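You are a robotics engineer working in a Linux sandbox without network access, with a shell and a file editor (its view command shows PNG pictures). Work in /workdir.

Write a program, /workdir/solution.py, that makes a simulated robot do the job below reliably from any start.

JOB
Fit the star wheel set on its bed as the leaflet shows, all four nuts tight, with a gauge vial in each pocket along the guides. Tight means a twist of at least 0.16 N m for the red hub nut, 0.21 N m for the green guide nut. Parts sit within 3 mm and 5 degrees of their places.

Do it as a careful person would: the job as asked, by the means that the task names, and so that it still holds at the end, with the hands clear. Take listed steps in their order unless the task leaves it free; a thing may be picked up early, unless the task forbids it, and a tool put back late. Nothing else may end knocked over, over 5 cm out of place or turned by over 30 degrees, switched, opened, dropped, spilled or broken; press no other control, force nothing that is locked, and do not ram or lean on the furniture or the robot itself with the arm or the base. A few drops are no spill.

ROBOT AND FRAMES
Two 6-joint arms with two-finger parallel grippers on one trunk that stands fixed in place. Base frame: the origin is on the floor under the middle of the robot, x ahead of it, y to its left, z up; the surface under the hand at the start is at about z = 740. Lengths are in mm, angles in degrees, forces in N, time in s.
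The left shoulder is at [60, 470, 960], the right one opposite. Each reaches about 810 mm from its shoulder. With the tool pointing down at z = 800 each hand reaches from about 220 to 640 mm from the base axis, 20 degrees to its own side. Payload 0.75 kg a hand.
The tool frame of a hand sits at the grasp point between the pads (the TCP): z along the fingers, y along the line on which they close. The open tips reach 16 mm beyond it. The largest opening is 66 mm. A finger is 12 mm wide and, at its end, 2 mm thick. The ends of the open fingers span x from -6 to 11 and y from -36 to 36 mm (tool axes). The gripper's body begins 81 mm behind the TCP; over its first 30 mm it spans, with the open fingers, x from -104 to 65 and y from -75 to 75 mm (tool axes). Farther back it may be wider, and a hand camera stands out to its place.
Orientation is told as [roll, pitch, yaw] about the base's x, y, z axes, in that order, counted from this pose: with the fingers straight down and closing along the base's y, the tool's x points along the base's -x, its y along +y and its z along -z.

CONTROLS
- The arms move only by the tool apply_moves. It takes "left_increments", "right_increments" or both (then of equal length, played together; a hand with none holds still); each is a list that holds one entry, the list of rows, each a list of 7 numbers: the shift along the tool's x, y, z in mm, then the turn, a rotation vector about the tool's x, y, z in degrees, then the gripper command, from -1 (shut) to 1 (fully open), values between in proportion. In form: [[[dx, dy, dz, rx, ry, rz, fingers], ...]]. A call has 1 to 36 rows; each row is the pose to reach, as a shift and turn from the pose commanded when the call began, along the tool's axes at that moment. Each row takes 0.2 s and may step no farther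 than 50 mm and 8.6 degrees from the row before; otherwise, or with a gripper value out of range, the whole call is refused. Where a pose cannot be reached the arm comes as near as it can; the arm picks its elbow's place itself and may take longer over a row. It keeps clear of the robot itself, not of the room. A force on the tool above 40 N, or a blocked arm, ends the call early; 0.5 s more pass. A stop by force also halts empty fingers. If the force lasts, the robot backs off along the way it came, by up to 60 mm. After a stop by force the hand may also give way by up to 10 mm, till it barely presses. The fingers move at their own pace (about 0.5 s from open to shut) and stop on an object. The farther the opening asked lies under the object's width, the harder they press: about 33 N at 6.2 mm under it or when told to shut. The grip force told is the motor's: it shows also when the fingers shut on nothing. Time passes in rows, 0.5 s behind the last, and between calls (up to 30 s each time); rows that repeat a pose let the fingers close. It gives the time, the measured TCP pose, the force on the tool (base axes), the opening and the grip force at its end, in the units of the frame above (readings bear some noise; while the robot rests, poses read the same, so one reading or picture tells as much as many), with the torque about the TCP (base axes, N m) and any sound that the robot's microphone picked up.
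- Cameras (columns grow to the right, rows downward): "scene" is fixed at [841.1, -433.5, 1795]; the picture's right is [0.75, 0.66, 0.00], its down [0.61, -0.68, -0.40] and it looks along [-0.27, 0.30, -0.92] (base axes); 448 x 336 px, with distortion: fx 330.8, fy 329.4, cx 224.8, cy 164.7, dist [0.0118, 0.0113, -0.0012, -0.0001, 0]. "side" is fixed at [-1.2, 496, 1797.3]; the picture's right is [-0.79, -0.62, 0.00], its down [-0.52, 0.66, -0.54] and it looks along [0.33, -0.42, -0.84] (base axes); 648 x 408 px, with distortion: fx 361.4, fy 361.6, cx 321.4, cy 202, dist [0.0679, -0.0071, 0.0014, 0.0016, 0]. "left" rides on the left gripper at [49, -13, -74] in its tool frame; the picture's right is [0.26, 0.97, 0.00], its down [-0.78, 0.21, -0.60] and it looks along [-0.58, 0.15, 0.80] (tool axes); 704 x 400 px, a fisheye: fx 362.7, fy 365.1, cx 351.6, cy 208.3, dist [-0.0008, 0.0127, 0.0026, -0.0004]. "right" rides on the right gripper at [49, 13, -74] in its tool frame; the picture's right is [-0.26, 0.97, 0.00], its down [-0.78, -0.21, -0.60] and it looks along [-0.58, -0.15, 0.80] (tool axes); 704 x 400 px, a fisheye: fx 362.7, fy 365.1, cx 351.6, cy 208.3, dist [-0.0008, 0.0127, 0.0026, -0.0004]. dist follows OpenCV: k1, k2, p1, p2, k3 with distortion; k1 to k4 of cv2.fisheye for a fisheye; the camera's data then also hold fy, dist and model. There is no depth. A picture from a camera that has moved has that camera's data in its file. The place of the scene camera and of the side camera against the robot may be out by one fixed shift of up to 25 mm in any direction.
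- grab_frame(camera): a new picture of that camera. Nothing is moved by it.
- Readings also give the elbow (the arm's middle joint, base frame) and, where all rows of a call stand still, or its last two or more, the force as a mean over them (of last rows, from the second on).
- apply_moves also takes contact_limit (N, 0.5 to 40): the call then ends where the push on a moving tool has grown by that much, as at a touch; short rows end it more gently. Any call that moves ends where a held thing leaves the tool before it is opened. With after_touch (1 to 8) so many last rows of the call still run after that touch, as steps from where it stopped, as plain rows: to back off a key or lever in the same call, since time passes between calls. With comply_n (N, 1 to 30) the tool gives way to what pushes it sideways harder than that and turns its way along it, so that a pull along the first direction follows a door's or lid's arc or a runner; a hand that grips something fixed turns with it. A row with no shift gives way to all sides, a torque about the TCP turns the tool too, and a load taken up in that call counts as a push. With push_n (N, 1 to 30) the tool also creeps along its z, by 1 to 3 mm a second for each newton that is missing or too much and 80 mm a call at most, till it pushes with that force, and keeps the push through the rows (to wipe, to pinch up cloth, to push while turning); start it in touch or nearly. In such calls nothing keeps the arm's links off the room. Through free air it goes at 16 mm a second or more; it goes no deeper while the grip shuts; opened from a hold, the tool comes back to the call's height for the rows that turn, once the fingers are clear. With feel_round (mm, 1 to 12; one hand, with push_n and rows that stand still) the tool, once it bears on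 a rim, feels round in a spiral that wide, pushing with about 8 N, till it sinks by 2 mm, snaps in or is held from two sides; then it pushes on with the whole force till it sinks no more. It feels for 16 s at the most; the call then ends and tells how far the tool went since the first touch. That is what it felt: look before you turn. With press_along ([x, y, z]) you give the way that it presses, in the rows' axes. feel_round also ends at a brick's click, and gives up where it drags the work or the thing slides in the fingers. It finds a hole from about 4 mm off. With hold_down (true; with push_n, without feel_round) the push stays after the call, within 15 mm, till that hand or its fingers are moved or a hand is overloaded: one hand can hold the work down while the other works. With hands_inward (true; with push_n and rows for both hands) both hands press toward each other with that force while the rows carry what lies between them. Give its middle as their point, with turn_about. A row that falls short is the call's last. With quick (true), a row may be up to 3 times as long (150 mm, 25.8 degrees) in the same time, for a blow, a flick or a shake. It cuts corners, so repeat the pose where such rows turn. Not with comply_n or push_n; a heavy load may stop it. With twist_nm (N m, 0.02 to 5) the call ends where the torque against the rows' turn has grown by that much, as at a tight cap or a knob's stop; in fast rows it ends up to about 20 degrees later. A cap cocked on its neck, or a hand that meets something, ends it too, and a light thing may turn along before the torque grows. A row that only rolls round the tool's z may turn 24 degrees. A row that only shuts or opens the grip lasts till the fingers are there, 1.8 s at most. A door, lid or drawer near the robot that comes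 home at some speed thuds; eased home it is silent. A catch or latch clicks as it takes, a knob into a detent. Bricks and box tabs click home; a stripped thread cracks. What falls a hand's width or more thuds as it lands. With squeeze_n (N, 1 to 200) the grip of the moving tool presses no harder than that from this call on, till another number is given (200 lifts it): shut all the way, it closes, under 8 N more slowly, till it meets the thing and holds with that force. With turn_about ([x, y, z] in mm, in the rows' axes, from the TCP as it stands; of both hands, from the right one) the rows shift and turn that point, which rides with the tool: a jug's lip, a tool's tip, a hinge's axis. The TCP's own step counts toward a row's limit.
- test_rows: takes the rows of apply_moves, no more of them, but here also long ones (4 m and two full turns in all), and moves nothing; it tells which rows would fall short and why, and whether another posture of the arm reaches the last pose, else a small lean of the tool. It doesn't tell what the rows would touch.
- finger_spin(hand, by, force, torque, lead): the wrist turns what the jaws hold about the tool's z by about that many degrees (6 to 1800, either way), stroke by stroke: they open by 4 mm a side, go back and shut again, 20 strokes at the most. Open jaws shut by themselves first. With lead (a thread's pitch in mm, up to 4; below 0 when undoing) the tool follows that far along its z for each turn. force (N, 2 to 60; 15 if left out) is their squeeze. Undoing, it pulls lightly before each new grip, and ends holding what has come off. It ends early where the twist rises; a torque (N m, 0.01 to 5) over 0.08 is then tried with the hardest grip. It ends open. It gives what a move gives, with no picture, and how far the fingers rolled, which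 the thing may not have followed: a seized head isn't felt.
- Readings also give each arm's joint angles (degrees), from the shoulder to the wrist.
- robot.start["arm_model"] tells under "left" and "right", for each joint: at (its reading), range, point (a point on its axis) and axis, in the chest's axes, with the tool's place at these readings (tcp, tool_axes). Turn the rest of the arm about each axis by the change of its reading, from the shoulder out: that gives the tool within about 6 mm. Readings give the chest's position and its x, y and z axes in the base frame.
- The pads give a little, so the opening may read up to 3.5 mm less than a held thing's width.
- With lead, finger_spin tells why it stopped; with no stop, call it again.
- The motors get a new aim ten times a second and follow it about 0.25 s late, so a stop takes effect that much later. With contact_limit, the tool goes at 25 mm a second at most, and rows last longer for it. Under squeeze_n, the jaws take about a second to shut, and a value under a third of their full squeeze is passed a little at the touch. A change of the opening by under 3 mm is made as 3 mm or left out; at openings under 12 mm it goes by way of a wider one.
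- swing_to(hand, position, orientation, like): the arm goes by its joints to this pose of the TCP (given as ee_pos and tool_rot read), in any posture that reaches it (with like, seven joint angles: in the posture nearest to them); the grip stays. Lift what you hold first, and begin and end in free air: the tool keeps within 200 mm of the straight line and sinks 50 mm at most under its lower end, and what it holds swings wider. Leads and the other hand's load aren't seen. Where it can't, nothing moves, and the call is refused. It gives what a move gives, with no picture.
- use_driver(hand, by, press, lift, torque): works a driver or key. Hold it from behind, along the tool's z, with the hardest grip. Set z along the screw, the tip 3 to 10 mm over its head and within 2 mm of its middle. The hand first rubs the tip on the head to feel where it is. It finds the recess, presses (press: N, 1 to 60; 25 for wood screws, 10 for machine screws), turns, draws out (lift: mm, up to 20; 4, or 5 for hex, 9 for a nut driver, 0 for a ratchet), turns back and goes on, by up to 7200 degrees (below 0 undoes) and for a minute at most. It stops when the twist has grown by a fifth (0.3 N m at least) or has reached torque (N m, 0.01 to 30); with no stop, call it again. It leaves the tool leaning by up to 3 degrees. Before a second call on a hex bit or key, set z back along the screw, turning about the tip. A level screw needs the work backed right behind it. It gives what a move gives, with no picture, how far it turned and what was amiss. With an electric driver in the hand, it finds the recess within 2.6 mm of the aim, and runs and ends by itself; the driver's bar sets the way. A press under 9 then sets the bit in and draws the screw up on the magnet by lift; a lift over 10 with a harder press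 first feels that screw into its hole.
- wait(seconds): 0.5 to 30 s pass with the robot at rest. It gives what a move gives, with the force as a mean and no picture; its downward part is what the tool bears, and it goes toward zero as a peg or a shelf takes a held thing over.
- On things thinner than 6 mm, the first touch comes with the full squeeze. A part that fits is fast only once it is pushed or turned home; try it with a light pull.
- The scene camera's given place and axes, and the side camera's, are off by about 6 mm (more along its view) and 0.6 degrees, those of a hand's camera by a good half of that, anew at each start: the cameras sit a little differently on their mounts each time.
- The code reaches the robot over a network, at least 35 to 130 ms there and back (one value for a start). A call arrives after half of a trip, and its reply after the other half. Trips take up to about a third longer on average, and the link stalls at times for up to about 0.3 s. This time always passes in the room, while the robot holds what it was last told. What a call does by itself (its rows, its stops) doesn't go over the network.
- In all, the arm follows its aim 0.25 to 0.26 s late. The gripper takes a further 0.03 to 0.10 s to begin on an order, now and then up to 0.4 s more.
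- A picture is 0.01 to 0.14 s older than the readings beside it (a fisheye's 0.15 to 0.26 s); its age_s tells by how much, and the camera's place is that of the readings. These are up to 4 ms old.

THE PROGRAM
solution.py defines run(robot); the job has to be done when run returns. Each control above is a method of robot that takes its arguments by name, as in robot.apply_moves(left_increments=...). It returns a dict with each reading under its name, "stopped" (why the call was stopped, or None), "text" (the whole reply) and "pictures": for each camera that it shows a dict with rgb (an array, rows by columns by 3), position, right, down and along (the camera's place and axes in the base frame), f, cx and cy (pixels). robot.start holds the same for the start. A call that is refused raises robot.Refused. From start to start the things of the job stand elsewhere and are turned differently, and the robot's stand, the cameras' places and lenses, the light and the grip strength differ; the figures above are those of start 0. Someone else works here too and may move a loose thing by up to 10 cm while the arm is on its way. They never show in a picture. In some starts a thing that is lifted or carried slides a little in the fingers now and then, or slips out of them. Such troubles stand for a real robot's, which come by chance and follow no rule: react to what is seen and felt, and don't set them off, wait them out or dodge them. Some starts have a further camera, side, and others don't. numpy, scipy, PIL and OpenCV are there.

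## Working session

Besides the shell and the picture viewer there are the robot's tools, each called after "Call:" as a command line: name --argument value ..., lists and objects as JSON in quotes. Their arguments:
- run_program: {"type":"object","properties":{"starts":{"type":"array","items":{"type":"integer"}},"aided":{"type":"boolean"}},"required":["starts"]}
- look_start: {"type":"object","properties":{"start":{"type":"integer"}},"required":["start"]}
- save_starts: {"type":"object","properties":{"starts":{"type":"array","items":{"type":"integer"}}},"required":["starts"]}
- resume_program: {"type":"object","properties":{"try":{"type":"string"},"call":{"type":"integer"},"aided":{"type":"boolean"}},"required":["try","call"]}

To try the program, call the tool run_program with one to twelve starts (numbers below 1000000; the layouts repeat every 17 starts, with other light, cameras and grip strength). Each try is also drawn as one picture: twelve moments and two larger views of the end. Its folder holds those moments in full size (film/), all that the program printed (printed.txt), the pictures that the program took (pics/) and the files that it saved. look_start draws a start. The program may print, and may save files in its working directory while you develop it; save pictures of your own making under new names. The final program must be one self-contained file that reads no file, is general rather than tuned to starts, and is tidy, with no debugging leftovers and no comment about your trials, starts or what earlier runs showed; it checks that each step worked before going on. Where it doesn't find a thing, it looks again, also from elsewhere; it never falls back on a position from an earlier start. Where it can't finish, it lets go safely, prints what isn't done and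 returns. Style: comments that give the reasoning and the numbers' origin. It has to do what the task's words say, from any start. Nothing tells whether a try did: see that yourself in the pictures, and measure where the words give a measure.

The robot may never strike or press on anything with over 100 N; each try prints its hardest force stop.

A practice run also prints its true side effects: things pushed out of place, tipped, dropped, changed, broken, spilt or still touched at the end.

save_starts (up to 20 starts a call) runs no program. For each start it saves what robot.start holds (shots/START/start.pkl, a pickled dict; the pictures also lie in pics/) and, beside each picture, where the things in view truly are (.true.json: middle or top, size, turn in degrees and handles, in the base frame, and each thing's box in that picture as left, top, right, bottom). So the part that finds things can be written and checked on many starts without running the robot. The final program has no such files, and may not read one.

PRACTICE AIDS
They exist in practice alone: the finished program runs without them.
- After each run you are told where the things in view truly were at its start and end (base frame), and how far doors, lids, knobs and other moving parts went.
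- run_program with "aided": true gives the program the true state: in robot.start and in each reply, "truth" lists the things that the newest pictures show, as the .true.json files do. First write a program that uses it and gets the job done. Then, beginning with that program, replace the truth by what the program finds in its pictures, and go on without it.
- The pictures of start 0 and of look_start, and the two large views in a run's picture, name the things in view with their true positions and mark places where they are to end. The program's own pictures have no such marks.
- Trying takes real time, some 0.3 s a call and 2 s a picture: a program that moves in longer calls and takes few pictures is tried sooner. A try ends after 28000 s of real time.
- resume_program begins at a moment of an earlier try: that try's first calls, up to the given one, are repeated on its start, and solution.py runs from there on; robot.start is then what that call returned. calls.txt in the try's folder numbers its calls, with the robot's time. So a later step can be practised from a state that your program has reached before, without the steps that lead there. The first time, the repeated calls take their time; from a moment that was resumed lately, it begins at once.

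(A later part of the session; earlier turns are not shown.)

```bash
cd /workdir; for s in 3; do echo == $s; cut -c1-230 runs/027_start$s/out.txt; done
```

```text
== 3
things 17 564.5
   look 6 fingers 0.99 n333 x4 [-5.2 0.4 6.4 0.2 -0.1 0.3] | fingers 0.98 n366 x4 [-3.9 -0.4 -1.4 0.4 -0.0 -0.4] | bed 0.78 n777 x2 [-1.9 2.5 -5.6 3.0 -0.7 -2.5]
   look 9 bed 0.72 n833 x1 [-1.7 1.5 -2.2 0.5 0.4 -0.0]
   look 12 bed 0.76 n823 x1 [0.4 -1.0 0.4 -0.1 -0.0 -0.0]
   look 15 bed 0.81 n927 x1 [-0.1 0.5 -0.1 0.1 0.1 -0.1]
[ 0.81 -0.05 -0.09 -2.8  -1.18 -0.41]
   look 19 bed 0.74 n856 x2 [1.1 5.9 4.4 -0.7 -2.5 2.0]
   look 22 bed 0.77 n828 x2 [-2.1 0.5 -2.1 -0.0 0.4 0.3]
   look 25 bed 0.77 n856 x1 [0.5 0.2 0.5 -0.0 -0.2 0.1]
   look 28 bed 0.74 n993 x3 [1.1 -1.2 0.7 -0.2 -0.1 -0.2]
[-0.55  0.02 -0.24  1.19  1.71  1.46]
checkpoint s0 30
TAKE n30 t36 collar cost 1.2 p0.4 r (350,-188) L44 a-20 h0 t0 c0.7 q[29, 137, 41, -34] -> r (564,30) L44 a-9 h0 t0 c0.1 q[63, 52, -22, 21]
   look 35 collar 0.75 n275 x1 [-0.9 1.3 -0.6 0.2 -0.1 -0.0]
   look 38 collar 0.71 n293 x2 [-0.1 -0.2 0.7 0.0 -0.2 -0.0]
   look 48 collar* 0.74 n235 x0 [-0.3 -0.5 0.6 -0.1 0.3 0.0]
  hold err [-0.4 0.1 -1.3] [-0.3 -0.6 0.1] w 40.8 truth ([350.0, -186.0, 859.0], [852.0, 865.0], -24.0, 1)
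THREAD n48 t55 the collar entry 72.0 r (565,30) L45 a-9 h5 t0 c0.8 q[63, 53, -24, 20]
     n49 rel [-0.5 -0.0 93.4] tilt [0.1 0.1] lag -0.35 q1 53.6 f [-3.8 -5.0 0.3] w 40.8
   look 51 bed 0.73 n742 x3 [-0.9 -0.7 0.3 -0.1 -0.0 -0.0] | collar* 0.76 n235 x0 [0.1 0.0 -0.0 0.0 -0.0 0.0]
     n52 rel [-0.2 -1.0 82.9] tilt [0.1 -0.2] lag -0.22 q1 54.2 f [1.1 1.2 3.2] w 40.8
   look 54 bed 0.73 n860 x0 [-0.0 -0.0 0.1 0.0 0.0 -0.0] | collar* 0.76 n236 x0 [0.0 -0.0 -0.0 0.0 -0.0 0.0]
     n55 rel [-1.0 -2.6 70.4] tilt [0.6 0.4] lag -0.72 q1 55.3 f [-2.8 -3.1 0.8] w 40.8
     n56 rel [-0.8 0.9 73.9] tilt [0.8 0.2] lag -0.67 q1 55.3 f [-5.6 -7.3 1.0] w 40.8
     n57 rel [0.9 0.3 75.8] tilt [0.5 0.1] lag -0.81 q1 55.4 f [-5.3 -7.2 0.6] w 40.8
     n58 rel [0.6 0.9 75.7] tilt [0.6 -0.1] lag -2.57 q1 55.4 f [0.1 1.0 -1.5] w 40.8
     n59 rel [-1.1 0.2 72.3] tilt [0.9 -0.0] lag -2.60 q1 55.4 f [5.6 5.5 -1.9] w 40.8
     n60 rel [-1.6 -0.5 71.7] tilt [1.1 -0.0] lag -2.57 q1 55.3 f [-0.9 -2.0 -2.4] w 40.8
     n61 rel [1.8 0.7 67.8] tilt [-0.2 -0.1] lag -0.64 q1 56.0 f [1.6 1.5 0.9] w 40.8
     n62 rel [0.1 -0.7 2.5] tilt [-0.1 0.2] lag -0.71 q1 62.7 f [-4.8 -5.5 3.2] w 40.8
   look 64 bed 0.71 n661 x3 [-0.0 0.1 0.9 0.0 -0.1 -0.1] | collar* 0.71 n179 x0 [-0.1 -0.1 -0.0 -0.2 0.2 0.0]
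     n65 rel [0.8 0.8 2.2] tilt [0.1 -0.1] lag -0.79 q1 62.7 f [-5.0 -6.8 1.8] w 54.4
   look 68 bed 0.75 n925 x1 [-0.3 -0.0 0.4 -0.0 0.1 0.0] | collar 0.70 n210 x4
  DONE the collar ([565.0, 30.0, 758.0], [752.0, 764.0], -12.0, 0)
checkpoint s1 70
TAKE n70 t85 guide cost 3.0 p2.6 l (625,315) L26 a-32 h0 t0 c0.2 q[58, 58, -19, 46] -> l (565,30) L26 a-4 h0 t0 c0.1 q[64, 40, 0, 51]
   look 76 guide 0.88 n537 x8 [-1.1 2.2 2.7 0.6 -0.4 0.8]
   look 79 guide 0.85 n471 x2 [0.2 -0.2 0.4 0.1 0.2 0.1]
   look 85 guide* 0.82 n376 x1 [1.1 -0.7 -0.1 -0.1 0.3 -0.5]
  hold err [-0.9 -0.1 -0.8] [0.3 -0.3 0.5] w 25.6 truth ([666.0, 315.0, 848.0], [842.0, 853.0], -93.0, 0)
THREAD n85 t103 the lower guide entry 47.2 l (565,30) L26 a-4 h0 t0 c0.1 q[64, 42, 1, 50]
     n86 rel [-1.2 0.2 82.5] tilt [0.0 -0.3] yaw -0.2 lag 0.02 q1 57.5 f [2.7 -2.1 0.5] w 25.6
   look 88 bed 0.75 n662 x2 [-0.9 -0.0 0.4 -0.1 0.2 -0.2] | collar 0.94 n19 x0 | guide* 0.81 n374 x0 [-0.1 0.1 0.0 0.1 0.2 0.1]
     n89 rel [-1.5 2.0 54.1] tilt [0.3 -0.1] yaw -0.0 lag -0.38 q1 59.1 f [1.3 -1.2 0.3] w 25.6
   look 91 bed 0.76 n693 x2 [-0.3 -0.0 0.4 -0.1 0.0 -0.1] | collar 0.74 n84 x0 | guide* 0.82 n374 x0 [-0.0 0.0 -0.0 0.0 0.0 0.0]
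     n92 rel [-1.6 1.6 48.4] tilt [0.6 -0.1] yaw 0.0 lag -0.60 q1 59.6 f [-0.7 2.2 3.4] w 25.6
     n93 rel [-0.5 0.1 49.2] tilt [0.1 0.2] yaw -0.3 lag -0.68 q1 59.6 f [-7.8 5.2 1.0] w 25.6
     n94 rel [0.2 0.5 49.0] tilt [0.2 0.1] yaw 0.2 lag -0.66 q1 59.6 f [-1.4 1.7 1.6] w 25.6
     n95 rel [-0.3 0.2 48.9] tilt [0.3 0.1] yaw 0.1 lag -0.68 q1 59.6 f [-3.6 3.8 0.6] w 25.6
     n96 rel [2.3 -0.2 48.6] tilt [-0.6 -0.2] yaw -0.1 lag -0.06 q1 59.6 f [-0.4 1.4 9.9] w 25.6
     n97 rel [-2.4 0.5 51.2] tilt [0.6 0.0] yaw -0.4 lag -3.22 q1 59.4 f [-1.7 0.8 -3.5] w 25.6
   look 99 bed 0.78 n665 x0 [-0.3 -0.1 -0.1 -0.0 0.0 -0.0] | collar 0.76 n93 x0 | guide* 0.80 n375 x5 [-0.2 0.1 0.4 0.4 0.8 -0.0]
     n100 rel [-0.9 0.6 49.1] tilt [0.6 0.0] yaw 0.1 lag -3.45 q1 58.7 f [10.1 -7.2 -2.6] w 25.6
     n101 rel [2.9 1.0 54.6] tilt [-0.9 -0.2] yaw -0.1 lag -2.90 q1 58.2 f [10.1 -7.6 -1.7] w 25.6
     n102 rel [0.4 -0.6 51.8] tilt [-0.4 -0.4] yaw -0.3 lag -2.85 q1 58.1 f [7.5 -5.2 -2.0] w 25.6
     n103 rel [-0.9 -1.1 50.8] tilt [0.0 -0.1] yaw -0.1 lag -2.81 q1 58.1 f [4.0 -1.9 -1.7] w 25.6
     n104 rel [-0.0 -0.7 52.3] tilt [-0.1 0.1] yaw 0.1 lag -2.82 q1 58.1 f [-0.5 0.4 -2.4] w 25.6
     n105 rel [0.4 0.2 49.7] tilt [-0.4 -0.0] yaw 0.3 lag -2.70 q1 58.0 f [7.4 -6.2 0.4] w 26.0
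     n106 rel [2.9 0.6 49.2] tilt [-1.1 -0.0] yaw 0.1 lag 0.29 q1 58.3 f [-4.7 2.7 5.3] w 25.6
     n107 rel [-3.3 -0.7 51.4] tilt [0.7 0.2] yaw -0.4 lag -3.00 q1 58.1 f [1.9 -1.5 -3.5] w 25.6
   look 109 bed 0.79 n671 x0 [-0.2 0.0 0.2 -0.0 0.0 -0.0] | collar 0.74 n98 x0 | guide* 0.79 n386 x6 [0.0 0.0 -0.1 0.9 1.2 -0.0]
     n110 rel [-1.9 -0.1 48.5] tilt [0.5 -0.1] yaw -0.2 lag -2.98 q1 56.9 f [9.6 -5.1 -1.6] w 25.6
     n111 rel [0.1 -0.2 49.9] tilt [-0.2 -0.0] yaw -0.1 lag -2.81 q1 56.8 f [8.5 -5.2 -1.8] w 25.6
     n112 rel [1.7 0.1 49.0] tilt [-0.6 0.1] yaw -0.0 lag 0.16 q1 56.9 f [-3.6 2.2 7.2] w 25.6
     n113 rel [-1.1 0.4 51.2] tilt [0.5 -0.0] yaw -0.2 lag -3.44 q1 57.0 f [-2.0 0.9 -3.7] w 25.6
   look 115 bed 0.77 n724 x1 [-0.0 0.0 0.4 -0.0 0.1 -0.0] | collar 0.75 n76 x0 | guide* 0.77 n395 x4 [-0.1 0.1 -0.1 0.7 0.9 0.1]
     n116 rel [-0.3 0.0 50.7] tilt [0.2 -0.1] yaw -0.1 lag -3.42 q1 56.1 f [8.8 -6.4 -1.7] w 25.6
     n117 rel [3.2 0.4 48.5] tilt [-1.1 -0.1] yaw 0.0 lag 0.18 q1 56.0 f [2.3 -1.1 10.7] w 25.6
     n118 rel [0.1 -0.2 53.4] tilt [0.3 0.3] yaw -0.1 lag -3.51 q1 56.2 f [-3.1 2.1 -3.8] w 25.6
   look 120 bed 0.76 n736 x0 [-0.1 0.0 0.0 -0.0 0.0 -0.0] | collar 0.75 n53 x0 | guide* 0.78 n405 x5 [-0.3 0.2 0.2 0.6 1.0 0.0]
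     n121 rel [0.7 0.1 48.8] tilt [0.1 -0.0] yaw -0.0 lag -3.69 q1 55.4 f [9.2 -5.8 -2.4] w 25.6
     n122 rel [-0.3 -0.1 50.3] tilt [0.4 0.0] yaw -0.1 lag -3.61 q1 55.3 f [-1.0 0.9 -3.3] w 25.6
     n123 rel [3.8 0.7 48.8] tilt [-0.9 0.0] yaw 0.1 lag -0.16 q1 55.5 f [1.1 -0.9 9.4] w 25.6
     n124 rel [-2.8 0.1 49.2] tilt [0.9 0.4] yaw 0.4 lag -3.21 q1 54.9 f [0.4 -1.2 -1.7] w 25.6
   look 126 bed 0.77 n712 x1 [-0.3 0.1 0.4 -0.1 0.0 -0.0] | collar 0.76 n84 x0 | guide* 0.78 n413 x5 [-0.1 0.1 0.2 0.6 1.0 -0.1]
     n127 rel [-1.5 0.2 48.1] tilt [0.4 -0.3] yaw -0.2 lag -3.25 q1 54.2 f [9.1 -5.0 -0.7] w 25.6
     n128 rel [-1.0 -0.1 48.7] tilt [0.3 -0.1] yaw -0.0 lag -3.22 q1 54.2 f [3.6 -0.4 -3.0] w 25.6
     n129 rel [1.0 -0.1 51.7] tilt [-0.1 -0.0] yaw 0.0 lag -3.22 q1 54.2 f [-1.9 1.2 -3.9] w 25.6
     n130 rel [0.9 0.9 50.6] tilt [-0.3 0.0] yaw 0.1 lag -3.15 q1 54.1 f [8.2 -5.7 -2.2] w 25.6
     n131 rel [0.5 0.9 50.3] tilt [-0.2 -0.0] yaw 0.0 lag -3.11 q1 54.1 f [6.5 -5.5 -2.6] w 25.6
     n132 rel [-0.4 -0.8 50.5] tilt [0.0 0.2] yaw 0.0 lag -3.06 q1 54.0 f [4.8 -3.3 -3.5] w 25.6
     n133 rel [0.9 -1.3 48.7] tilt [-0.5 0.1] yaw 0.1 lag 0.38 q1 54.0 f [-7.0 5.8 7.0] w 25.6
     n134 rel [-2.4 -0.0 49.8] tilt [0.7 -0.1] yaw -0.2 lag -3.30 q1 54.1 f [-0.4 0.7 -3.0] w 25.6
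   look 136 bed 0.76 n728 x1 [-0.4 -0.3 -0.0 -0.0 0.1 -0.0] | collar 0.78 n64 x0 | guide* 0.76 n426 x3 [0.0 0.0 -0.1 0.6 0.7 -0.1]
     n137 rel [-0.7 0.8 50.7] tilt [0.3 -0.2] yaw -0.1 lag -3.20 q1 53.4 f [7.6 -6.0 -2.4] w 25.6
     n138 rel [-0.1 0.3 50.9] tilt [0.1 0.0] yaw -0.1 lag -3.23 q1 53.5 f [5.2 -2.9 -2.5] w 25.6
     n139 rel [3.4 0.3 48.9] tilt [-1.3 0.0] yaw 0.2 lag 0.27 q1 53.5 f [0.2 0.7 8.2] w 26.0
     n140 rel [-1.5 -0.0 55.4] tilt [-0.2 -0.2] yaw -0.3 lag -2.47 q1 52.6 f [6.8 -4.5 -2.6] w 26.0
   look 142 bed 0.75 n719 x0 [-0.1 0.3 -0.0 -0.0 0.0 -0.0] | collar 0.82 n40 x0 | guide* 0.78 n446 x6 [-0.1 0.1 -0.2 0.9 1.0 0.1]
     n143 rel [-2.4 -1.2 48.7] tilt [0.4 -0.1] yaw -0.2 lag -0.40 q1 52.4 f [3.4 -1.5 0.7] w 26.0
     n144 rel [-2.2 -1.2 48.7] tilt [0.3 -0.0] yaw -0.1 lag -0.42 q1 52.4 f [-4.5 4.0 0.1] w 26.0
     n145 rel [-0.0 0.1 49.7] tilt [-0.3 -0.2] yaw -0.0 lag -0.44 q1 52.4 f [-4.0 1.8 0.6] w 26.0
     n146 rel [3.7 1.2 48.7] tilt [-1.1 -0.1] yaw 0.3 lag 0.26 q1 52.9 f [-6.3 4.5 6.2] w 26.0
     n147 rel [-1.9 0.1 51.6] tilt [0.6 0.1] yaw -0.2 lag -3.26 q1 52.5 f [1.4 -1.2 -3.4] w 26.0
   look 149 bed 0.75 n722 x1 [-0.3 -0.2 0.0 -0.0 0.0 -0.0] | collar 0.80 n50 x0 | guide* 0.75 n468 x6 [-0.0 0.0 -0.0 0.9 1.1 0.1]
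     n150 rel [0.3 -0.1 51.2] tilt [0.3 0.2] yaw 0.1 lag -3.38 q1 52.0 f [8.2 -5.6 -2.4] w 26.0
     n151 rel [3.5 -0.5 48.7] tilt [-1.0 0.1] yaw 0.1 lag 0.05 q1 52.2 f [0.2 0.3 9.2] w 26.0
     n152 rel [-2.9 0.8 52.0] tilt [0.4 -0.4] yaw -0.7 lag -2.96 q1 51.4 f [6.5 -3.7 -2.5] w 26.0
   look 154 bed 0.74 n697 x1 [-0.6 0.1 0.2 -0.0 0.1 0.0] | collar 0.98 n27 x0 | guide* 0.73 n480 x3 [-0.2 0.1 0.2 0.5 0.8 0.0]
     n155 rel [0.1 0.0 52.5] tilt [0.1 0.0] yaw 0.3 lag -0.39 q1 51.1 f [1.3 -1.2 0.1] w 26.0
     n156 rel [0.3 -0.5 49.3] tilt [-0.2 0.0] yaw 0.4 lag -0.51 q1 51.2 f [0.3 -1.8 -0.2] w 26.0
     n157 rel [-0.4 -1.2 49.1] tilt [-0.3 -0.1] yaw -0.3 lag -0.54 q1 51.3 f [-1.5 0.9 1.5] w 26.0
     n158 rel [-1.2 -0.5 48.7] tilt [0.1 -0.1] yaw -0.1 lag -0.55 q1 51.3 f [-4.4 2.7 2.0] w 26.0
     n159 rel [-0.6 2.2 49.8] tilt [0.2 -0.0] yaw 0.1 lag -0.58 q1 51.3 f [-7.3 3.2 -0.1] w 26.0
     n160 rel [1.0 1.2 50.0] tilt [-0.3 -0.2] yaw 0.0 lag -0.66 q1 51.4 f [-5.3 4.4 -0.5] w 26.0
     n161 rel [2.6 0.4 48.8] tilt [-0.9 -0.0] yaw 0.0 lag 0.17 q1 51.6 f [-1.6 0.6 6.1] w 26.0
TROUBLE the lower guide does not go on
```

```bash
cd /workdir; for s in 0 1 2; do echo == $s; grep -n -A200 "THREAD.*spacer" runs/027_start$s/out.txt | cut -c1-200 | head -45; done
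```

```text
== 0
112:THREAD n209 t253 the middle spacer entry 37.2 l (702,30) L61 a-8 h19 t0 c4.7 q[70, 38, -47, 14]
113-     n210 rel [-1.9 1.7 68.6] tilt [0.3 0.1] lag -0.29 q1 64.2 f [-6.5 1.8 2.1] w 18.7
114-   look 212 bed 0.45 n42 x2 [-0.9 -0.4 -0.7 -0.0 0.1 -0.1] | spacer* 0.76 n78 x1 [-0.1 0.4 0.1 -0.2 0.1 0.0]
115-     n213 rel [-1.2 2.1 43.8] tilt [0.1 0.0] lag -0.52 q1 67.2 f [-5.7 1.7 2.6] w 18.7
116-   look 215 bed 0.62 n105 x5 [-1.4 0.2 -0.7 -0.0 0.1 -0.3] | spacer* 0.73 n78 x0 [0.0 -0.0 0.0 -0.1 0.1 0.0]
117-     n216 rel [0.7 -2.5 42.7] tilt [-0.3 -0.1] lag -0.32 q1 67.4 f [1.5 0.0 1.3] w 18.7
118-     n217 rel [-0.5 -0.3 37.4] tilt [0.0 0.0] lag -0.67 q1 67.8 f [-1.2 0.3 2.0] w 18.7
119-     n218 rel [-0.9 0.8 38.3] tilt [0.5 0.1] lag -0.62 q1 67.7 f [-6.6 2.1 2.5] w 18.7
120-     n219 rel [-0.2 -0.5 39.4] tilt [0.2 -0.1] lag -0.68 q1 67.8 f [-5.7 1.2 3.2] w 18.7
121-     n220 rel [-0.7 1.1 38.9] tilt [0.5 -0.2] lag -0.68 q1 67.8 f [-6.1 2.2 1.6] w 18.7
122-     n221 rel [0.6 0.8 40.9] tilt [0.2 -0.1] lag -0.84 q1 68.0 f [-3.3 0.5 2.3] w 18.7
123-     n222 rel [1.6 1.3 37.2] tilt [-0.6 0.0] lag -0.02 q1 68.5 f [-6.0 2.1 7.0] w 18.7
124-     n223 rel [-2.5 1.9 38.7] tilt [0.6 0.0] lag -3.07 q1 67.2 f [6.3 -1.6 -5.4] w 18.7
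125-   look 225 bed 0.59 n165 x2 [0.4 -0.1 0.2 -0.1 0.0 -0.2] | guide 0.94 n154 x2 | spacer* 0.75 n77 x0 [0.1 -0.2 0.0 0.1 0.2 0.0]
126-     n226 rel [-1.0 -0.6 39.9] tilt [0.5 0.1] lag -0.42 q1 67.6 f [-5.8 2.3 2.9] w 18.7
127-     n227 rel [-1.0 -1.2 37.0] tilt [0.0 0.3] lag -0.59 q1 67.8 f [2.0 0.1 2.1] w 18.7
128-     n228 rel [-1.1 -0.8 36.8] tilt [0.1 0.1] lag -0.55 q1 67.7 f [-2.5 0.3 3.6] w 18.7
129-     n229 rel [-0.3 -0.5 40.8] tilt [0.3 -0.0] lag -0.57 q1 67.8 f [-6.5 2.0 2.9] w 18.7
130-     n230 rel [-0.5 1.4 38.9] tilt [0.3 -0.3] lag -0.67 q1 67.9 f [-1.6 1.6 1.1] w 18.7
131-     n231 rel [0.1 -0.6 39.8] tilt [0.1 0.0] lag -0.71 q1 67.9 f [-5.9 1.5 3.0] w 18.7
132-     n232 rel [0.9 -1.8 36.9] tilt [-0.3 -0.1] lag 0.18 q1 68.3 f [-6.1 2.1 7.8] w 18.7
133-     n233 rel [-1.9 -0.5 38.7] tilt [0.8 0.1] lag -3.25 q1 67.5 f [4.5 -1.2 -3.8] w 18.7
134-   look 235 bed 0.48 n165 x0 [0.1 -0.3 0.1 -0.0 -0.1 0.1] | guide 0.96 n161 x0 | spacer* 0.75 n77 x0 [0.0 -0.0 -0.0 -0.1 0.0 0.0]
135-     n236 rel [-0.2 0.0 41.4] tilt [-0.0 -0.3] lag -0.31 q1 67.5 f [1.6 -0.5 0.0] w 18.7
136-     n237 rel [1.9 0.7 36.1] tilt [-0.6 0.2] lag 0.06 q1 68.7 f [-1.9 -0.2 3.4] w 18.7
137-     n238 rel [-1.8 0.7 38.1] tilt [0.7 -0.0] lag -3.29 q1 67.6 f [6.6 -2.1 -3.8] w 18.7
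138-   look 240 bed 0.55 n152 x3 [-0.3 0.2 0.3 -0.1 0.3 -0.2] | guide 0.97 n146 x1 | spacer* 0.75 n77 x0 [-0.0 -0.0 -0.0 0.0 0.1 0.0]
139-     n241 rel [-0.4 0.3 39.4] tilt [0.3 0.1] lag -0.54 q1 67.8 f [-5.9 1.9 2.8] w 18.7
140-     n242 rel [0.4 -0.5 37.5] tilt [0.1 0.1] lag -0.97 q1 68.3 f [-0.9 0.2 1.2] w 18.7
141-     n243 rel [1.8 0.6 44.0] tilt [0.4 -0.3] lag -2.40 q1 68.1 f [-3.6 1.6 -0.3] w 18.7
142-     n244 rel [0.7 -0.6 39.9] tilt [0.6 -0.1] lag -2.49 q1 68.2 f [2.4 -0.2 -0.7] w 18.7
143-     n245 rel [-0.5 0.3 36.8] tilt [0.8 -0.1] lag -2.61 q1 68.2 f [5.4 -2.2 -0.3] w 18.7
144-     n246 rel [-0.4 0.8 38.2] tilt [0.7 -0.1] lag -2.58 q1 68.1 f [-3.3 0.5 0.0] w 18.7
145-     n247 rel [2.2 0.0 35.7] tilt [-0.3 -0.1] lag -0.35 q1 69.0 f [-4.9 0.1 5.7] w 18.7
146-     n248 rel [-1.6 -0.8 37.0] tilt [0.8 0.2] lag -3.42 q1 67.8 f [7.2 -2.3 -3.6] w 18.7
147-   look 250 bed 0.54 n149 x1 [-0.1 -0.5 0.3 -0.1 -0.0 0.1] | guide 0.93 n187 x0 | spacer* 0.73 n77 x0 [0.1 -0.1 0.0 -0.0 0.0 0.0]
148-     n251 rel [-0.4 -0.3 37.2] tilt [0.2 0.0] lag -0.70 q1 67.9 f [-5.7 2.5 2.6] w 18.7
149-     n252 rel [-0.3 0.0 37.0] tilt [0.3 0.1] lag -0.84 q1 68.0 f [-4.9 0.6 3.0] w 18.7
150-     n253 rel [-0.2 1.2 37.7] tilt [0.5 -0.1] lag -0.87 q1 68.0 f [-5.9 2.4 3.4] w 18.7
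151-     n254 rel [-1.0 0.6 36.6] tilt [0.9 0.1] lag -0.83 q1 68.0 f [-6.4 2.6 3.0] w 18.7
152-     n255 rel [-0.9 0.1 36.7] tilt [0.9 0.2] lag -0.86 q1 68.0 f [-2.5 1.2 1.7] w 18.7
153-     n256 rel [-0.7 -0.0 36.7] tilt [0.8 0.2] lag -0.91 q1 68.1 f [-5.5 2.1 3.2] w 18.7
154-     n257 rel [2.3 0.2 35.5] tilt [-0.8 -0.2] lag -0.14 q1 68.7 f [-2.7 -0.3 6.5] w 18.7
155-     n258 rel [-1.5 0.2 37.0] tilt [0.7 0.0] lag -3.49 q1 67.7 f [6.6 -2.3 -4.4] w 18.7
156-   look 260 bed 0.52 n137 x2 [-0.2 -0.1 0.0 -0.1 0.0 -0.2] | guide 0.94 n176 x0 | spacer* 0.75 n77 x0 [0.0 -0.0 -0.0 -0.0 0.1 0.0]
== 1
128:THREAD n265 t345 the middle spacer entry 37.2 l (703,30) L65 a-5 h33 t8 c9.4 q[70, 39, -47, 10]
129-     n266 rel [-1.1 -1.2 67.8] tilt [-7.4 -0.1] lag -0.54 q1 65.7 f [-6.4 2.3 2.9] w 18.2
130-   look 268 bed 0.36 n39 x0 [0.1 0.3 -0.3 0.1 0.0 0.0] | spacer* 0.74 n117 x0 [0.2 0.0 -0.1 -0.1 0.4 0.0]
131-     n269 rel [-0.9 0.4 42.5] tilt [-7.3 -0.1] lag -0.74 q1 68.6 f [-4.3 0.3 3.7] w 18.2
132-   look 271 bed 0.62 n94 x2 [-0.4 -0.9 -0.1 -0.0 0.0 -0.1] | spacer* 0.71 n121 x0 [0.2 0.0 -0.0 -0.1 0.1 0.0]
133-     n272 rel [0.2 2.1 41.5] tilt [-8.0 -0.1] lag -0.51 q1 69.0 f [0.1 0.6 1.4] w 18.2
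134-     n273 rel [0.5 0.3 41.0] tilt [-8.2 0.0] lag -0.61 q1 69.1 f [0.7 -0.1 2.0] w 18.2
135-     n274 rel [-0.6 -0.4 38.2] tilt [-7.5 0.2] lag -0.65 q1 69.1 f [-2.4 0.7 0.8] w 18.2
136-     n275 rel [-0.4 -0.2 38.4] tilt [-7.7 0.0] lag -0.70 q1 69.1 f [-4.3 1.1 3.8] w 18.2
137-     n276 rel [-0.5 0.2 38.3] tilt [-7.7 0.1] lag -0.71 q1 69.2 f [-3.3 0.1 2.8] w 18.2
138-     n277 rel [-0.3 0.7 38.5] tilt [-7.8 0.2] lag -0.72 q1 69.2 f [-2.2 -0.1 2.6] w 18.2
139-     n278 rel [1.5 -0.1 34.7] tilt [-8.4 -0.3] lag -0.31 q1 70.2 f [0.0 -0.9 1.5] w 18.2
140-     n279 rel [-0.6 -1.0 38.0] tilt [-7.7 0.2] lag -3.41 q1 69.1 f [4.3 -0.7 -4.6] w 18.2
141-   look 281 bed 0.55 n116 x5 [-0.8 0.1 -1.1 0.1 0.0 -0.1] | guide 0.94 n72 x4 | spacer* 0.66 n117 x7 [0.6 0.0 -0.2 0.2 -1.7 -0.0]
142-     n282 rel [-0.7 -0.7 37.4] tilt [-8.1 0.1] lag -0.39 q1 69.1 f [-6.2 1.8 3.7] w 17.8
143-     n283 rel [0.0 0.5 37.2] tilt [-8.3 0.1] lag -0.60 q1 69.4 f [-5.1 1.6 3.1] w 17.8
144-     n284 rel [-0.2 0.5 36.7] tilt [-8.2 0.1] lag -0.58 q1 69.4 f [-0.7 0.2 4.3] w 17.8
145-     n285 rel [-0.1 -0.8 36.8] tilt [-7.9 0.1] lag -0.67 q1 69.5 f [-4.5 1.2 4.0] w 17.8
146-     n286 rel [-0.2 -0.8 36.8] tilt [-7.6 0.1] lag -0.72 q1 69.5 f [-6.1 1.4 4.0] w 17.8
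147-     n287 rel [-0.1 -1.1 37.0] tilt [-7.7 0.1] lag -0.69 q1 69.5 f [2.8 -1.6 0.6] w 17.8
148-     n288 rel [1.4 0.6 33.1] tilt [-8.9 -0.4] lag -0.36 q1 70.2 f [1.2 -0.5 1.1] w 17.8
149-     n289 rel [-1.2 -1.1 37.0] tilt [-7.5 -0.1] lag -3.15 q1 69.1 f [6.9 -2.2 -5.2] w 17.8
150-   look 291 bed 0.65 n104 x2 [-0.8 -0.1 -0.2 -0.1 0.2 0.1] | guide 0.95 n108 x1 | spacer* 0.58 n119 x10 [0.6 0.0 -0.1 -0.0 -2.2 0.0]
151-     n292 rel [-0.4 0.8 36.7] tilt [-8.4 0.3] lag -0.31 q1 69.7 f [-7.7 2.3 3.8] w 17.8
152-     n293 rel [0.6 1.0 35.9] tilt [-8.4 0.1] lag -0.74 q1 70.2 f [-7.5 3.0 3.7] w 17.8
153-     n294 rel [0.4 0.0 36.4] tilt [-7.9 0.0] lag -0.79 q1 70.2 f [-5.8 1.8 2.5] w 17.8
154-     n295 rel [0.3 0.1 36.3] tilt [-7.8 -0.1] lag -0.79 q1 70.2 f [-3.3 1.4 2.7] w 17.8
155-     n296 rel [1.7 0.3 32.6] tilt [-10.4 -0.6] lag -0.32 q1 70.2 f [4.3 -1.0 2.7] w 17.8
156-     n297 rel [-1.3 -1.0 37.2] tilt [-7.8 -0.2] lag -2.89 q1 69.4 f [1.8 -1.3 -2.6] w 17.8
157-   look 299 bed 0.59 n114 x1 [-0.4 -0.1 -0.0 -0.1 0.1 0.0] | guide 0.97 n112 x1 | spacer* 0.53 n122 x3 [0.6 -0.0 -0.3 0.0 -1.1 0.0] | spacer* 0.72 n123 x1 [1.6 0.1 0.3 0.5 -7.9 0.0]
158-     n300 rel [2.4 2.0 42.0] tilt [-14.0 -0.9] lag -0.57 q1 70.4 f [-9.7 4.7 2.3] w 17.8
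159-     n301 rel [0.2 -0.9 38.4] tilt [-13.2 -0.4] lag -0.50 q1 70.4 f [0.0 -0.8 0.2] w 17.8
160-     n302 rel [-0.2 0.2 37.4] tilt [-13.1 -0.4] lag -0.47 q1 70.4 f [-2.9 0.6 1.2] w 17.8
161-     n303 rel [-0.4 0.6 37.2] tilt [-13.1 -0.4] lag -0.44 q1 70.4 f [0.9 -0.3 1.3] w 17.8
162-     n304 rel [-0.4 1.4 37.4] tilt [-13.2 0.1] lag -0.47 q1 70.4 f [2.9 -2.1 1.0] w 17.8
163-     n305 rel [-0.8 1.2 36.2] tilt [-13.1 -0.4] lag -0.47 q1 70.4 f [-3.2 1.3 4.9] w 17.8
164-     n306 rel [2.2 0.7 33.0] tilt [-16.2 -1.3] lag -0.33 q1 70.3 f [0.3 -0.1 3.2] w 17.8
165-     n307 rel [-0.5 0.4 37.5] tilt [-12.3 -0.8] lag -0.71 q1 70.7 f [-8.0 4.1 0.9] w 17.8
166-   look 309 bed 0.70 n142 x2 [-0.5 0.6 -0.0 0.1 0.1 0.1] | guide 0.95 n143 x0 | spacer* 0.72 n126 x1 [0.5 0.0 -0.2 -0.1 -0.7 0.0]
167-     n310 rel [1.5 0.8 39.1] tilt [-13.6 -0.9] lag -0.66 q1 70.6 f [3.2 -1.9 0.8] w 17.8
168-     n311 rel [0.1 -0.9 36.6] tilt [-13.1 -0.5] lag -0.72 q1 70.7 f [-3.9 1.4 4.3] w 17.8
169-     n312 rel [-0.5 -0.3 36.4] tilt [-12.8 0.1] lag -0.75 q1 70.7 f [-6.8 1.7 3.2] w 17.8
170-     n313 rel [-0.7 0.1 36.2] tilt [-12.7 -0.2] lag -0.73 q1 70.7 f [-3.3 0.7 4.9] w 17.8
171-     n314 rel [-0.9 0.1 36.3] tilt [-12.5 -0.3] lag -0.73 q1 70.7 f [-1.4 1.0 1.9] w 17.8
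172-     n315 rel [0.3 -0.1 38.3] tilt [-13.1 -0.2] lag -0.73 q1 70.7 f [-3.8 0.9 1.6] w 17.8
== 2
95:THREAD n175 t220 the middle spacer entry 37.2 l (702,30) L58 a-4 h19 t0 c4.4 q[70, 35, -16, 15]
96-     n176 rel [-0.5 1.0 69.5] tilt [0.4 0.0] lag -0.75 q1 65.1 f [-11.1 5.9 1.4] w 18.0
97-   look 178 bed 0.44 n30 x1 [-0.3 -0.7 0.3 -0.1 0.0 -0.0] | spacer* 0.71 n126 x1 [0.1 0.0 -0.0 0.7 -0.6 0.0]
98-     n179 rel [0.1 0.5 45.7] tilt [0.2 -0.2] lag -0.64 q1 66.9 f [2.3 -1.2 1.3] w 18.0
99-   look 181 bed 0.56 n90 x5 [-1.6 -0.6 0.2 -0.0 0.1 -0.3] | spacer* 0.61 n126 x0 [0.0 -0.0 -0.0 0.1 0.0 0.0]
100-     n182 rel [-0.5 1.4 37.4] tilt [0.3 -0.2] lag -0.90 q1 67.4 f [3.6 -1.5 0.8] w 18.0
101-     n183 rel [0.0 -1.3 40.6] tilt [0.6 0.1] lag -0.87 q1 67.4 f [-7.3 3.6 1.5] w 18.0
102-     n184 rel [1.4 -0.9 41.8] tilt [0.0 0.0] lag -1.01 q1 67.5 f [2.5 -1.4 0.7] w 18.0
103-     n185 rel [-1.0 0.4 37.9] tilt [0.9 -0.0] lag -0.98 q1 67.5 f [2.7 -1.0 0.1] w 18.0
104-     n186 rel [-0.1 -0.4 39.9] tilt [0.6 0.1] lag -0.99 q1 67.5 f [-2.1 1.0 1.0] w 18.0
105-     n187 rel [1.3 -0.4 32.9] tilt [-0.3 0.0] lag -0.50 q1 68.3 f [5.1 -3.3 2.0] w 18.0
106-     n188 rel [1.2 -1.0 23.8] tilt [-0.5 -0.0] lag 0.16 q1 69.3 f [-9.3 3.0 3.5] w 18.0
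107-     n189 rel [-1.1 -0.4 24.3] tilt [0.3 0.0] lag -3.61 q1 68.8 f [22.6 -13.1 -7.8] w 18.0
108-   look 191 bed 0.60 n157 x6 [-1.0 -0.2 0.4 -0.2 -0.2 0.1] | guide 0.87 n322 x13 | spacer* 0.65 n117 x8 [-1.0 -0.6 0.0 -1.0 1.7 0.0]
109-  STOP 192 stopped in row 1 (left hand): the held thing left the tool; the commanded pose is now the measured one
110-TROUBLE the left arm was stopped: stopped in row 1 (left hand): the held thing left the tool; the commanded pose is now the measured one
```

```bash
cd /workdir; cat tools/v.py; python tools/v.py view/a.png 1 2 runs/027_start3/s0091.jpg runs/027_start3/s0154.jpg; for s in 0 1 2; do echo == $s; awk '/THREAD.*(guide|wheel)/{p=1} p{print} /DONE/{p=0}' runs/027_start$s/out.txt | cut -c1-150 | grep -v look; done
```

```text
import sys,cv2,numpy as np
# usage: v.py out scale cols files...  (hand pictures are turned upright)
out,sc,cols=sys.argv[1],float(sys.argv[2]),int(sys.argv[3])
ims=[]
for f in sys.argv[4:]:
    crop=None
    if '@' in f: f,c=f.split('@'); crop=[int(x) for x in c.split(',')]
    im=cv2.imread(f)
    if im.shape[:2]==(400,704): im=im[::-1,::-1]
    if crop: im=im[crop[1]:crop[3],crop[0]:crop[2]]
    im=cv2.resize(im,None,fx=sc,fy=sc,interpolation=cv2.INTER_CUBIC).copy()
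    cv2.putText(im,f.split('/')[-1],(5,15),0,0.5,(0,255,255),1)
    ims.append(im)
h=max(i.shape[0] for i in ims); w=max(i.shape[1] for i in ims)
ims=[cv2.copyMakeBorder(i,0,h-i.shape[0],0,w-i.shape[1],0) for i in ims]
while len(ims)%cols: ims.append(ims[0]*0)
cv2.imwrite(out,np.vstack([np.hstack(ims[i:i+cols]) for i in range(0,len(ims),cols)]))
== 0
THREAD n85 t99 the lower guide entry 47.2 l (614,30) L32 a17 h0 t0 c0.1 q[59, 52, 10, 39]
     n86 rel [-3.0 0.4 76.3] tilt [0.3 -0.1] yaw -0.5 lag -0.32 q1 52.2 f [1.0 -1.1 0.4] w 26.6
     n89 rel [-3.1 0.7 49.1] tilt [0.5 -0.4] yaw -0.5 lag -0.67 q1 54.3 f [-1.8 1.3 0.8] w 26.6
     n92 rel [-2.0 0.1 46.7] tilt [0.5 -0.1] yaw -0.1 lag -0.76 q1 54.7 f [-5.4 2.7 0.0] w 26.6
     n93 rel [-1.8 -0.1 46.8] tilt [0.5 -0.2] yaw -0.3 lag -0.86 q1 54.8 f [-10.5 5.3 -1.5] w 26.6
     n94 rel [1.7 -0.0 51.5] tilt [0.0 0.1] yaw 0.3 lag -0.88 q1 54.8 f [-7.7 4.5 -0.3] w 26.6
     n95 rel [-1.0 0.6 49.4] tilt [0.7 -0.2] yaw -0.1 lag -0.95 q1 54.9 f [-6.4 3.8 -0.8] w 26.6
     n96 rel [-0.7 0.5 49.0] tilt [0.6 -0.2] yaw -0.1 lag -0.99 q1 54.9 f [-0.2 0.1 -0.3] w 26.6
     n97 rel [0.5 0.3 50.0] tilt [0.4 -0.0] yaw 0.2 lag -0.98 q1 54.9 f [-6.4 3.5 -0.2] w 26.6
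     n98 rel [3.9 -1.8 48.8] tilt [-1.1 0.1] yaw -0.3 lag -0.26 q1 55.1 f [2.6 -0.2 12.4] w 26.6
     n99 rel [-2.6 -0.0 48.5] tilt [0.7 -0.1] yaw -0.3 lag -3.40 q1 54.6 f [8.6 -6.5 -4.1] w 26.6
     n102 rel [-2.6 -0.2 47.7] tilt [0.4 -0.4] yaw -0.3 lag -3.34 q1 54.0 f [9.0 -6.2 -2.9] w 26.6
     n103 rel [-0.9 0.4 49.3] tilt [0.1 -0.2] yaw -0.1 lag -3.27 q1 53.9 f [4.2 -2.8 -3.7] w 26.6
     n104 rel [1.0 0.0 51.3] tilt [-0.3 0.2] yaw 0.1 lag -3.22 q1 53.9 f [3.3 -2.3 -3.4] w 26.6
     n105 rel [0.3 0.3 51.3] tilt [-0.2 0.1] yaw 0.1 lag -3.16 q1 53.8 f [4.3 -1.9 -3.5] w 26.6
     n106 rel [0.5 -0.7 43.5] tilt [-0.0 0.3] yaw 0.5 lag -0.25 q1 54.6 f [-15.4 9.6 7.7] w 26.6
     n107 rel [8.0 -1.0 21.9] tilt [-1.9 0.3] yaw -0.2 lag 1.25 q1 57.5 f [-15.2 8.9 16.8] w 26.1
     n108 rel [2.4 -0.5 26.2] tilt [-1.0 -0.3] yaw -1.0 lag -3.59 q1 56.4 f [25.1 -13.4 -9.4] w 25.9
     n111 rel [-1.5 -0.8 28.0] tilt [0.1 -0.2] yaw -0.1 lag -0.14 q1 58.2 f [-3.7 3.3 1.8] w 25.8
     n112 rel [-1.4 -1.1 22.5] tilt [-0.0 -0.2] yaw -0.1 lag -0.65 q1 58.7 f [0.9 -1.1 1.8] w 25.8
     n113 rel [-1.7 -0.5 21.6] tilt [0.2 -0.3] yaw -0.2 lag -0.78 q1 58.9 f [-4.4 2.7 -2.2] w 25.8
     n114 rel [-1.7 -0.4 22.8] tilt [0.4 -0.2] yaw -0.2 lag -0.76 q1 58.9 f [-6.1 4.0 -0.8] w 25.8
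     n115 rel [-1.3 -0.7 24.5] tilt [0.5 -0.3] yaw -0.5 lag -0.85 q1 58.9 f [-8.8 5.1 -0.6] w 25.8
     n116 rel [-1.4 -0.2 23.2] tilt [0.4 -0.3] yaw -0.5 lag -0.87 q1 59.0 f [-7.5 3.3 0.2] w 25.8
     n117 rel [-1.7 -0.3 14.2] tilt [0.3 -0.1] yaw -0.2 lag -0.40 q1 59.7 f [-2.7 1.5 2.1] w 25.8
     n118 rel [-0.5 -1.0 -0.3] tilt [-0.0 -0.4] yaw -0.6 lag -0.35 q1 61.6 f [-13.4 6.9 7.3] w 25.8
     n121 rel [0.6 -0.3 0.1] tilt [0.2 0.2] yaw 0.0 lag -0.48 q1 61.7 f [-4.7 3.0 4.6] w 38.7
  DONE the lower guide ([657.0, 29.0, 769.0], [764.0, 774.0], -90.0, 0)
THREAD n141 t165 the lower wheel entry 60.0 r (614,30) L50 a3 h0 t0 c0.9 q[68, 41, 9, 20]
     n142 rel [1.2 -0.5 83.0] tilt [-0.3 0.0] yaw 0.0 lag -0.55 q1 60.1 f [0.8 0.7 -0.3] w 41.8
     n145 rel [-2.0 0.2 64.9] tilt [0.5 -0.0] yaw 0.1 lag -0.43 q1 60.7 f [1.4 1.3 0.7] w 41.8
     n148 rel [-1.5 0.3 59.3] tilt [0.6 -0.1] yaw 0.1 lag -0.66 q1 61.2 f [1.2 -0.7 0.7] w 41.8
     n149 rel [-2.5 0.5 57.5] tilt [1.1 -0.1] yaw 0.2 lag -0.82 q1 61.4 f [-7.5 -6.9 0.2] w 41.8
     n150 rel [-0.8 -0.1 61.8] tilt [0.7 -0.0] yaw -0.1 lag -0.78 q1 61.3 f [-7.3 -7.1 0.0] w 41.8
     n151 rel [2.4 0.3 65.2] tilt [-0.2 0.0] yaw 0.1 lag -0.94 q1 61.5 f [0.2 0.3 0.8] w 41.8
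     n152 rel [-1.5 -0.6 59.2] tilt [0.9 0.0] yaw -0.2 lag -0.95 q1 61.5 f [-5.0 -3.7 -0.9] w 41.8
     n153 rel [-1.3 -0.3 61.6] tilt [1.1 0.0] yaw -0.1 lag -0.98 q1 61.5 f [-5.8 -3.8 -0.5] w 41.8
     n154 rel [-0.9 0.4 50.1] tilt [0.2 0.1] yaw 0.3 lag -0.59 q1 61.9 f [1.6 2.1 0.5] w 41.8
     n155 rel [0.6 -0.3 1.5] tilt [-0.4 0.1] yaw -0.1 lag -0.13 q1 67.2 f [-4.1 -3.4 3.0] w 41.8
     n158 rel [0.1 -0.3 -2.2] tilt [-0.2 0.4] yaw 0.1 lag -0.43 q1 67.5 f [-8.0 -5.4 2.0] w 56.8
  DONE the lower wheel ([614.0, 30.0, 775.0], [764.0, 786.0], -90.0, 0)
== 1
THREAD n85 t104 the lower guide entry 47.2 l (615,30) L38 a3 h0 t0 c0.0 q[63, 48, 2, 33]
     n86 rel [-1.2 0.6 79.0] tilt [0.3 -0.3] yaw -0.2 lag -0.48 q1 55.4 f [-1.6 2.2 -0.7] w 26.9
     n89 rel [-1.8 0.7 53.1] tilt [0.6 -0.4] yaw -0.2 lag -0.71 q1 56.5 f [2.2 -1.0 0.6] w 26.9
     n92 rel [-0.5 -0.5 48.6] tilt [-0.1 0.1] yaw -0.1 lag -0.57 q1 56.6 f [2.1 -0.8 2.6] w 26.9
     n93 rel [-1.7 -0.2 46.0] tilt [0.4 0.1] yaw 0.2 lag -0.70 q1 56.8 f [-7.5 3.9 -0.6] w 26.9
     n94 rel [-0.8 -0.2 48.1] tilt [0.5 -0.0] yaw 0.1 lag -0.88 q1 56.9 f [-4.2 3.1 -0.1] w 26.9
     n95 rel [-0.4 -0.1 48.4] tilt [0.3 -0.0] yaw -0.0 lag -0.91 q1 57.0 f [-6.3 2.3 -0.1] w 26.9
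     n96 rel [-0.6 0.1 48.2] tilt [0.4 -0.0] yaw -0.0 lag -0.92 q1 57.0 f [-7.3 4.6 -0.9] w 26.9
     n97 rel [-0.6 0.1 48.3] tilt [0.5 -0.0] yaw -0.0 lag -0.94 q1 57.0 f [-4.9 3.0 -1.1] w 26.9
     n98 rel [-1.0 -0.2 39.3] tilt [0.4 0.1] yaw -0.1 lag -0.67 q1 57.7 f [0.0 -0.6 1.8] w 26.9
     n99 rel [-0.0 -1.0 1.2] tilt [-0.1 -0.0] yaw 0.2 lag -0.15 q1 61.4 f [-15.6 8.9 7.2] w 26.9
     n102 rel [-1.2 -0.5 1.2] tilt [0.5 0.2] yaw -0.1 lag -0.14 q1 61.4 f [-0.4 0.1 -0.3] w 38.8
  DONE the lower guide ([656.0, 29.0, 769.0], [764.0, 774.0], -90.0, 0)
THREAD n122 t153 the lower wheel entry 60.0 r (615,30) L50 a3 h0 t0 c1.5 q[69, 38, 7, 23]
     n123 rel [-0.4 0.0 78.1] tilt [0.4 0.3] yaw 0.1 lag -0.94 q1 62.1 f [-6.6 -6.3 -1.5] w 41.6
     n126 rel [-1.1 0.9 65.2] tilt [0.4 0.1] yaw 0.2 lag -0.64 q1 62.7 f [1.2 0.8 0.6] w 41.6
     n129 rel [-0.7 -0.1 59.6] tilt [0.2 0.0] yaw 0.0 lag -0.86 q1 62.9 f [-2.8 -2.5 -0.2] w 41.6
     n130 rel [-2.1 0.6 58.5] tilt [0.8 -0.2] yaw 0.1 lag -0.87 q1 62.9 f [-6.8 -7.5 -0.3] w 41.6
     n131 rel [-0.0 0.6 63.7] tilt [0.4 -0.1] yaw 0.2 lag -0.94 q1 63.0 f [-6.2 -4.0 0.2] w 41.6
     n132 rel [0.2 -1.2 63.8] tilt [0.3 0.1] yaw -0.4 lag -0.94 q1 63.0 f [-0.8 -1.3 0.0] w 41.6
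     n133 rel [0.2 -0.6 63.4] tilt [0.3 0.1] yaw -0.3 lag -0.97 q1 63.0 f [0.5 0.2 0.4] w 41.6
     n134 rel [0.5 1.0 63.6] tilt [0.1 -0.2] yaw 0.3 lag -0.97 q1 63.0 f [0.6 -1.1 -0.7] w 41.6
     n135 rel [-1.2 -0.0 49.4] tilt [0.3 0.1] yaw 0.2 lag -0.64 q1 63.7 f [0.6 1.1 0.7] w 41.6
     n136 rel [2.8 0.5 7.0] tilt [-1.0 0.1] yaw -0.2 lag 0.13 q1 68.8 f [-10.3 -10.4 6.2] w 41.6
     n137 rel [0.5 0.1 7.6] tilt [-0.1 0.2] yaw -0.1 lag -3.90 q1 68.4 f [22.9 22.1 -11.0] w 41.6
     n140 rel [-1.2 0.2 0.8] tilt [0.3 0.2] yaw 0.0 lag -4.16 q1 68.2 f [16.8 15.9 -12.1] w 41.6
     n141 rel [-2.5 0.3 3.9] tilt [1.2 -0.0] yaw 0.2 lag -4.12 q1 68.2 f [13.3 13.9 -13.6] w 41.6
     n142 rel [-1.0 0.1 12.0] tilt [1.2 -0.1] yaw -0.2 lag -3.87 q1 67.9 f [-1.3 -0.9 -5.2] w 41.6
     n143 rel [-0.7 0.1 12.1] tilt [0.6 -0.1] yaw -0.1 lag -3.45 q1 67.5 f [5.9 5.5 -2.4] w 41.6
     n144 rel [-0.4 0.1 11.9] tilt [0.4 -0.1] yaw 0.2 lag -3.38 q1 67.4 f [1.3 0.6 0.5] w 41.6
     n145 rel [-0.6 0.2 10.4] tilt [-0.2 -0.0] yaw 0.1 lag -3.06 q1 67.1 f [8.0 6.6 -2.2] w 41.6
     n146 rel [-0.4 0.0 0.6] tilt [-0.2 0.2] yaw -0.0 lag -0.08 q1 68.3 f [-9.6 -8.2 3.8] w 41.6
     n149 rel [1.4 -0.1 0.0] tilt [0.6 0.4] yaw -0.1 lag -0.12 q1 68.3 f [0.2 -1.2 0.0] w 56.7
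  DONE the lower wheel ([614.0, 30.0, 775.0], [764.0, 786.0], -90.0, 0)
== 2
THREAD n87 t108 the lower guide entry 47.2 l (614,30) L39 a5 h0 t0 c0.0 q[59, 56, 7, 25]
     n88 rel [-0.2 0.2 79.9] tilt [-0.0 -0.1] yaw -0.1 lag -0.51 q1 51.2 f [-3.1 2.8 0.2] w 26.9
     n91 rel [-1.7 0.6 53.3] tilt [0.3 0.0] yaw -0.4 lag -0.56 q1 52.8 f [1.4 -2.1 0.5] w 26.9
     n94 rel [-1.3 1.9 48.0] tilt [0.5 -0.2] yaw 0.1 lag -0.61 q1 53.2 f [-3.5 2.0 1.6] w 27.0
     n95 rel [0.5 -0.5 49.4] tilt [-0.3 -0.1] yaw -0.3 lag -0.71 q1 53.3 f [0.0 0.7 -0.4] w 27.0
     n96 rel [-1.0 -0.0 48.3] tilt [0.3 -0.2] yaw -0.2 lag -0.71 q1 53.3 f [-6.5 4.7 -0.2] w 27.0
     n97 rel [-1.0 0.6 48.4] tilt [0.3 -0.1] yaw -0.1 lag -0.68 q1 53.3 f [-5.4 3.2 0.3] w 27.0
     n98 rel [-0.6 0.7 49.2] tilt [0.5 -0.1] yaw 0.0 lag -0.71 q1 53.3 f [-7.2 4.9 -0.3] w 27.0
     n99 rel [0.4 0.7 50.8] tilt [0.3 -0.0] yaw 0.1 lag -0.72 q1 53.3 f [-4.2 3.3 0.4] w 27.0
     n100 rel [2.6 -1.4 48.7] tilt [-0.7 0.5] yaw -0.0 lag -0.06 q1 53.7 f [-1.1 2.2 4.4] w 26.9
     n101 rel [-1.9 -0.0 47.1] tilt [1.0 0.3] yaw 0.7 lag -3.58 q1 53.4 f [9.6 -6.1 -5.9] w 27.0
     n104 rel [-1.9 0.1 46.5] tilt [0.7 0.5] yaw 0.2 lag -3.59 q1 53.0 f [11.2 -6.5 -4.0] w 27.0
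     n105 rel [-1.9 0.1 47.5] tilt [0.7 0.3] yaw 0.0 lag -3.52 q1 52.9 f [0.4 -0.7 -4.5] w 27.0
     n106 rel [-0.7 0.3 50.1] tilt [0.5 -0.4] yaw -0.1 lag -3.47 q1 52.8 f [0.6 -0.1 -2.8] w 27.0
     n107 rel [1.2 -0.8 52.2] tilt [-0.0 0.4] yaw 0.2 lag -3.45 q1 52.8 f [7.9 -5.9 -2.7] w 27.0
     n108 rel [0.4 -0.2 51.2] tilt [0.0 0.4] yaw 0.1 lag -3.41 q1 52.8 f [8.7 -4.9 -3.1] w 27.0
     n109 rel [-0.7 1.6 48.7] tilt [0.3 -0.3] yaw -0.0 lag -3.44 q1 52.8 f [5.2 -2.5 -3.6] w 27.0
     n110 rel [-2.1 0.1 37.4] tilt [0.7 0.2] yaw 0.2 lag -0.60 q1 53.8 f [-3.3 2.4 0.2] w 27.0
     n111 rel [-0.4 -0.3 0.5] tilt [-0.1 -0.1] yaw 0.1 lag -0.20 q1 57.8 f [-9.9 7.2 4.8] w 27.0
     n114 rel [-1.3 -1.4 -1.4] tilt [0.1 0.2] yaw -0.9 lag -0.57 q1 58.2 f [-6.7 4.2 1.8] w 38.9
  DONE the lower guide ([656.0, 29.0, 769.0], [764.0, 774.0], -90.0, 0)
THREAD n134 t166 the lower wheel entry 60.0 r (614,30) L54 a-12 h0 t0 c1.4 q[68, 43, -41, 20]
     n135 rel [-0.4 0.6 77.8] tilt [0.3 0.1] yaw 0.2 lag -0.79 q1 60.4 f [-3.9 -5.1 -0.3] w 43.2
     n138 rel [-1.3 -0.3 65.1] tilt [0.4 0.2] yaw 0.1 lag -0.62 q1 61.0 f [1.0 1.5 -0.6] w 43.2
     n141 rel [-1.3 -0.4 59.4] tilt [0.7 -0.1] yaw -0.2 lag -0.87 q1 61.6 f [-3.5 -4.3 0.6] w 43.2
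     n142 rel [-1.1 -1.4 59.8] tilt [0.6 1.0] yaw 0.3 lag -0.89 q1 61.6 f [-5.1 -5.6 0.1] w 43.2
     n143 rel [-1.6 -0.2 59.7] tilt [0.8 0.0] yaw -0.2 lag -0.90 q1 61.6 f [-6.3 -6.3 -0.3] w 43.2
     n144 rel [-0.5 0.6 62.1] tilt [0.6 0.1] yaw 0.1 lag -0.91 q1 61.6 f [-5.1 -5.8 0.6] w 43.2
     n145 rel [-0.1 0.1 62.3] tilt [0.5 0.1] yaw 0.2 lag -0.93 q1 61.6 f [-5.2 -5.2 0.4] w 43.2
     n146 rel [-0.1 -0.4 49.9] tilt [0.1 -0.1] yaw -0.1 lag -0.81 q1 62.6 f [1.3 1.6 -0.2] w 43.2
     n147 rel [0.2 -0.3 0.9] tilt [-0.3 0.2] yaw -0.0 lag -0.21 q1 68.1 f [-1.9 -2.4 3.1] w 43.2
     n150 rel [0.1 -0.3 -1.6] tilt [-0.5 0.3] yaw -0.0 lag -0.42 q1 68.3 f [-3.8 -4.9 2.6] w 57.1
  DONE the lower wheel ([614.0, 30.0, 775.0], [764.0, 786.0], 180.0, 0)
```

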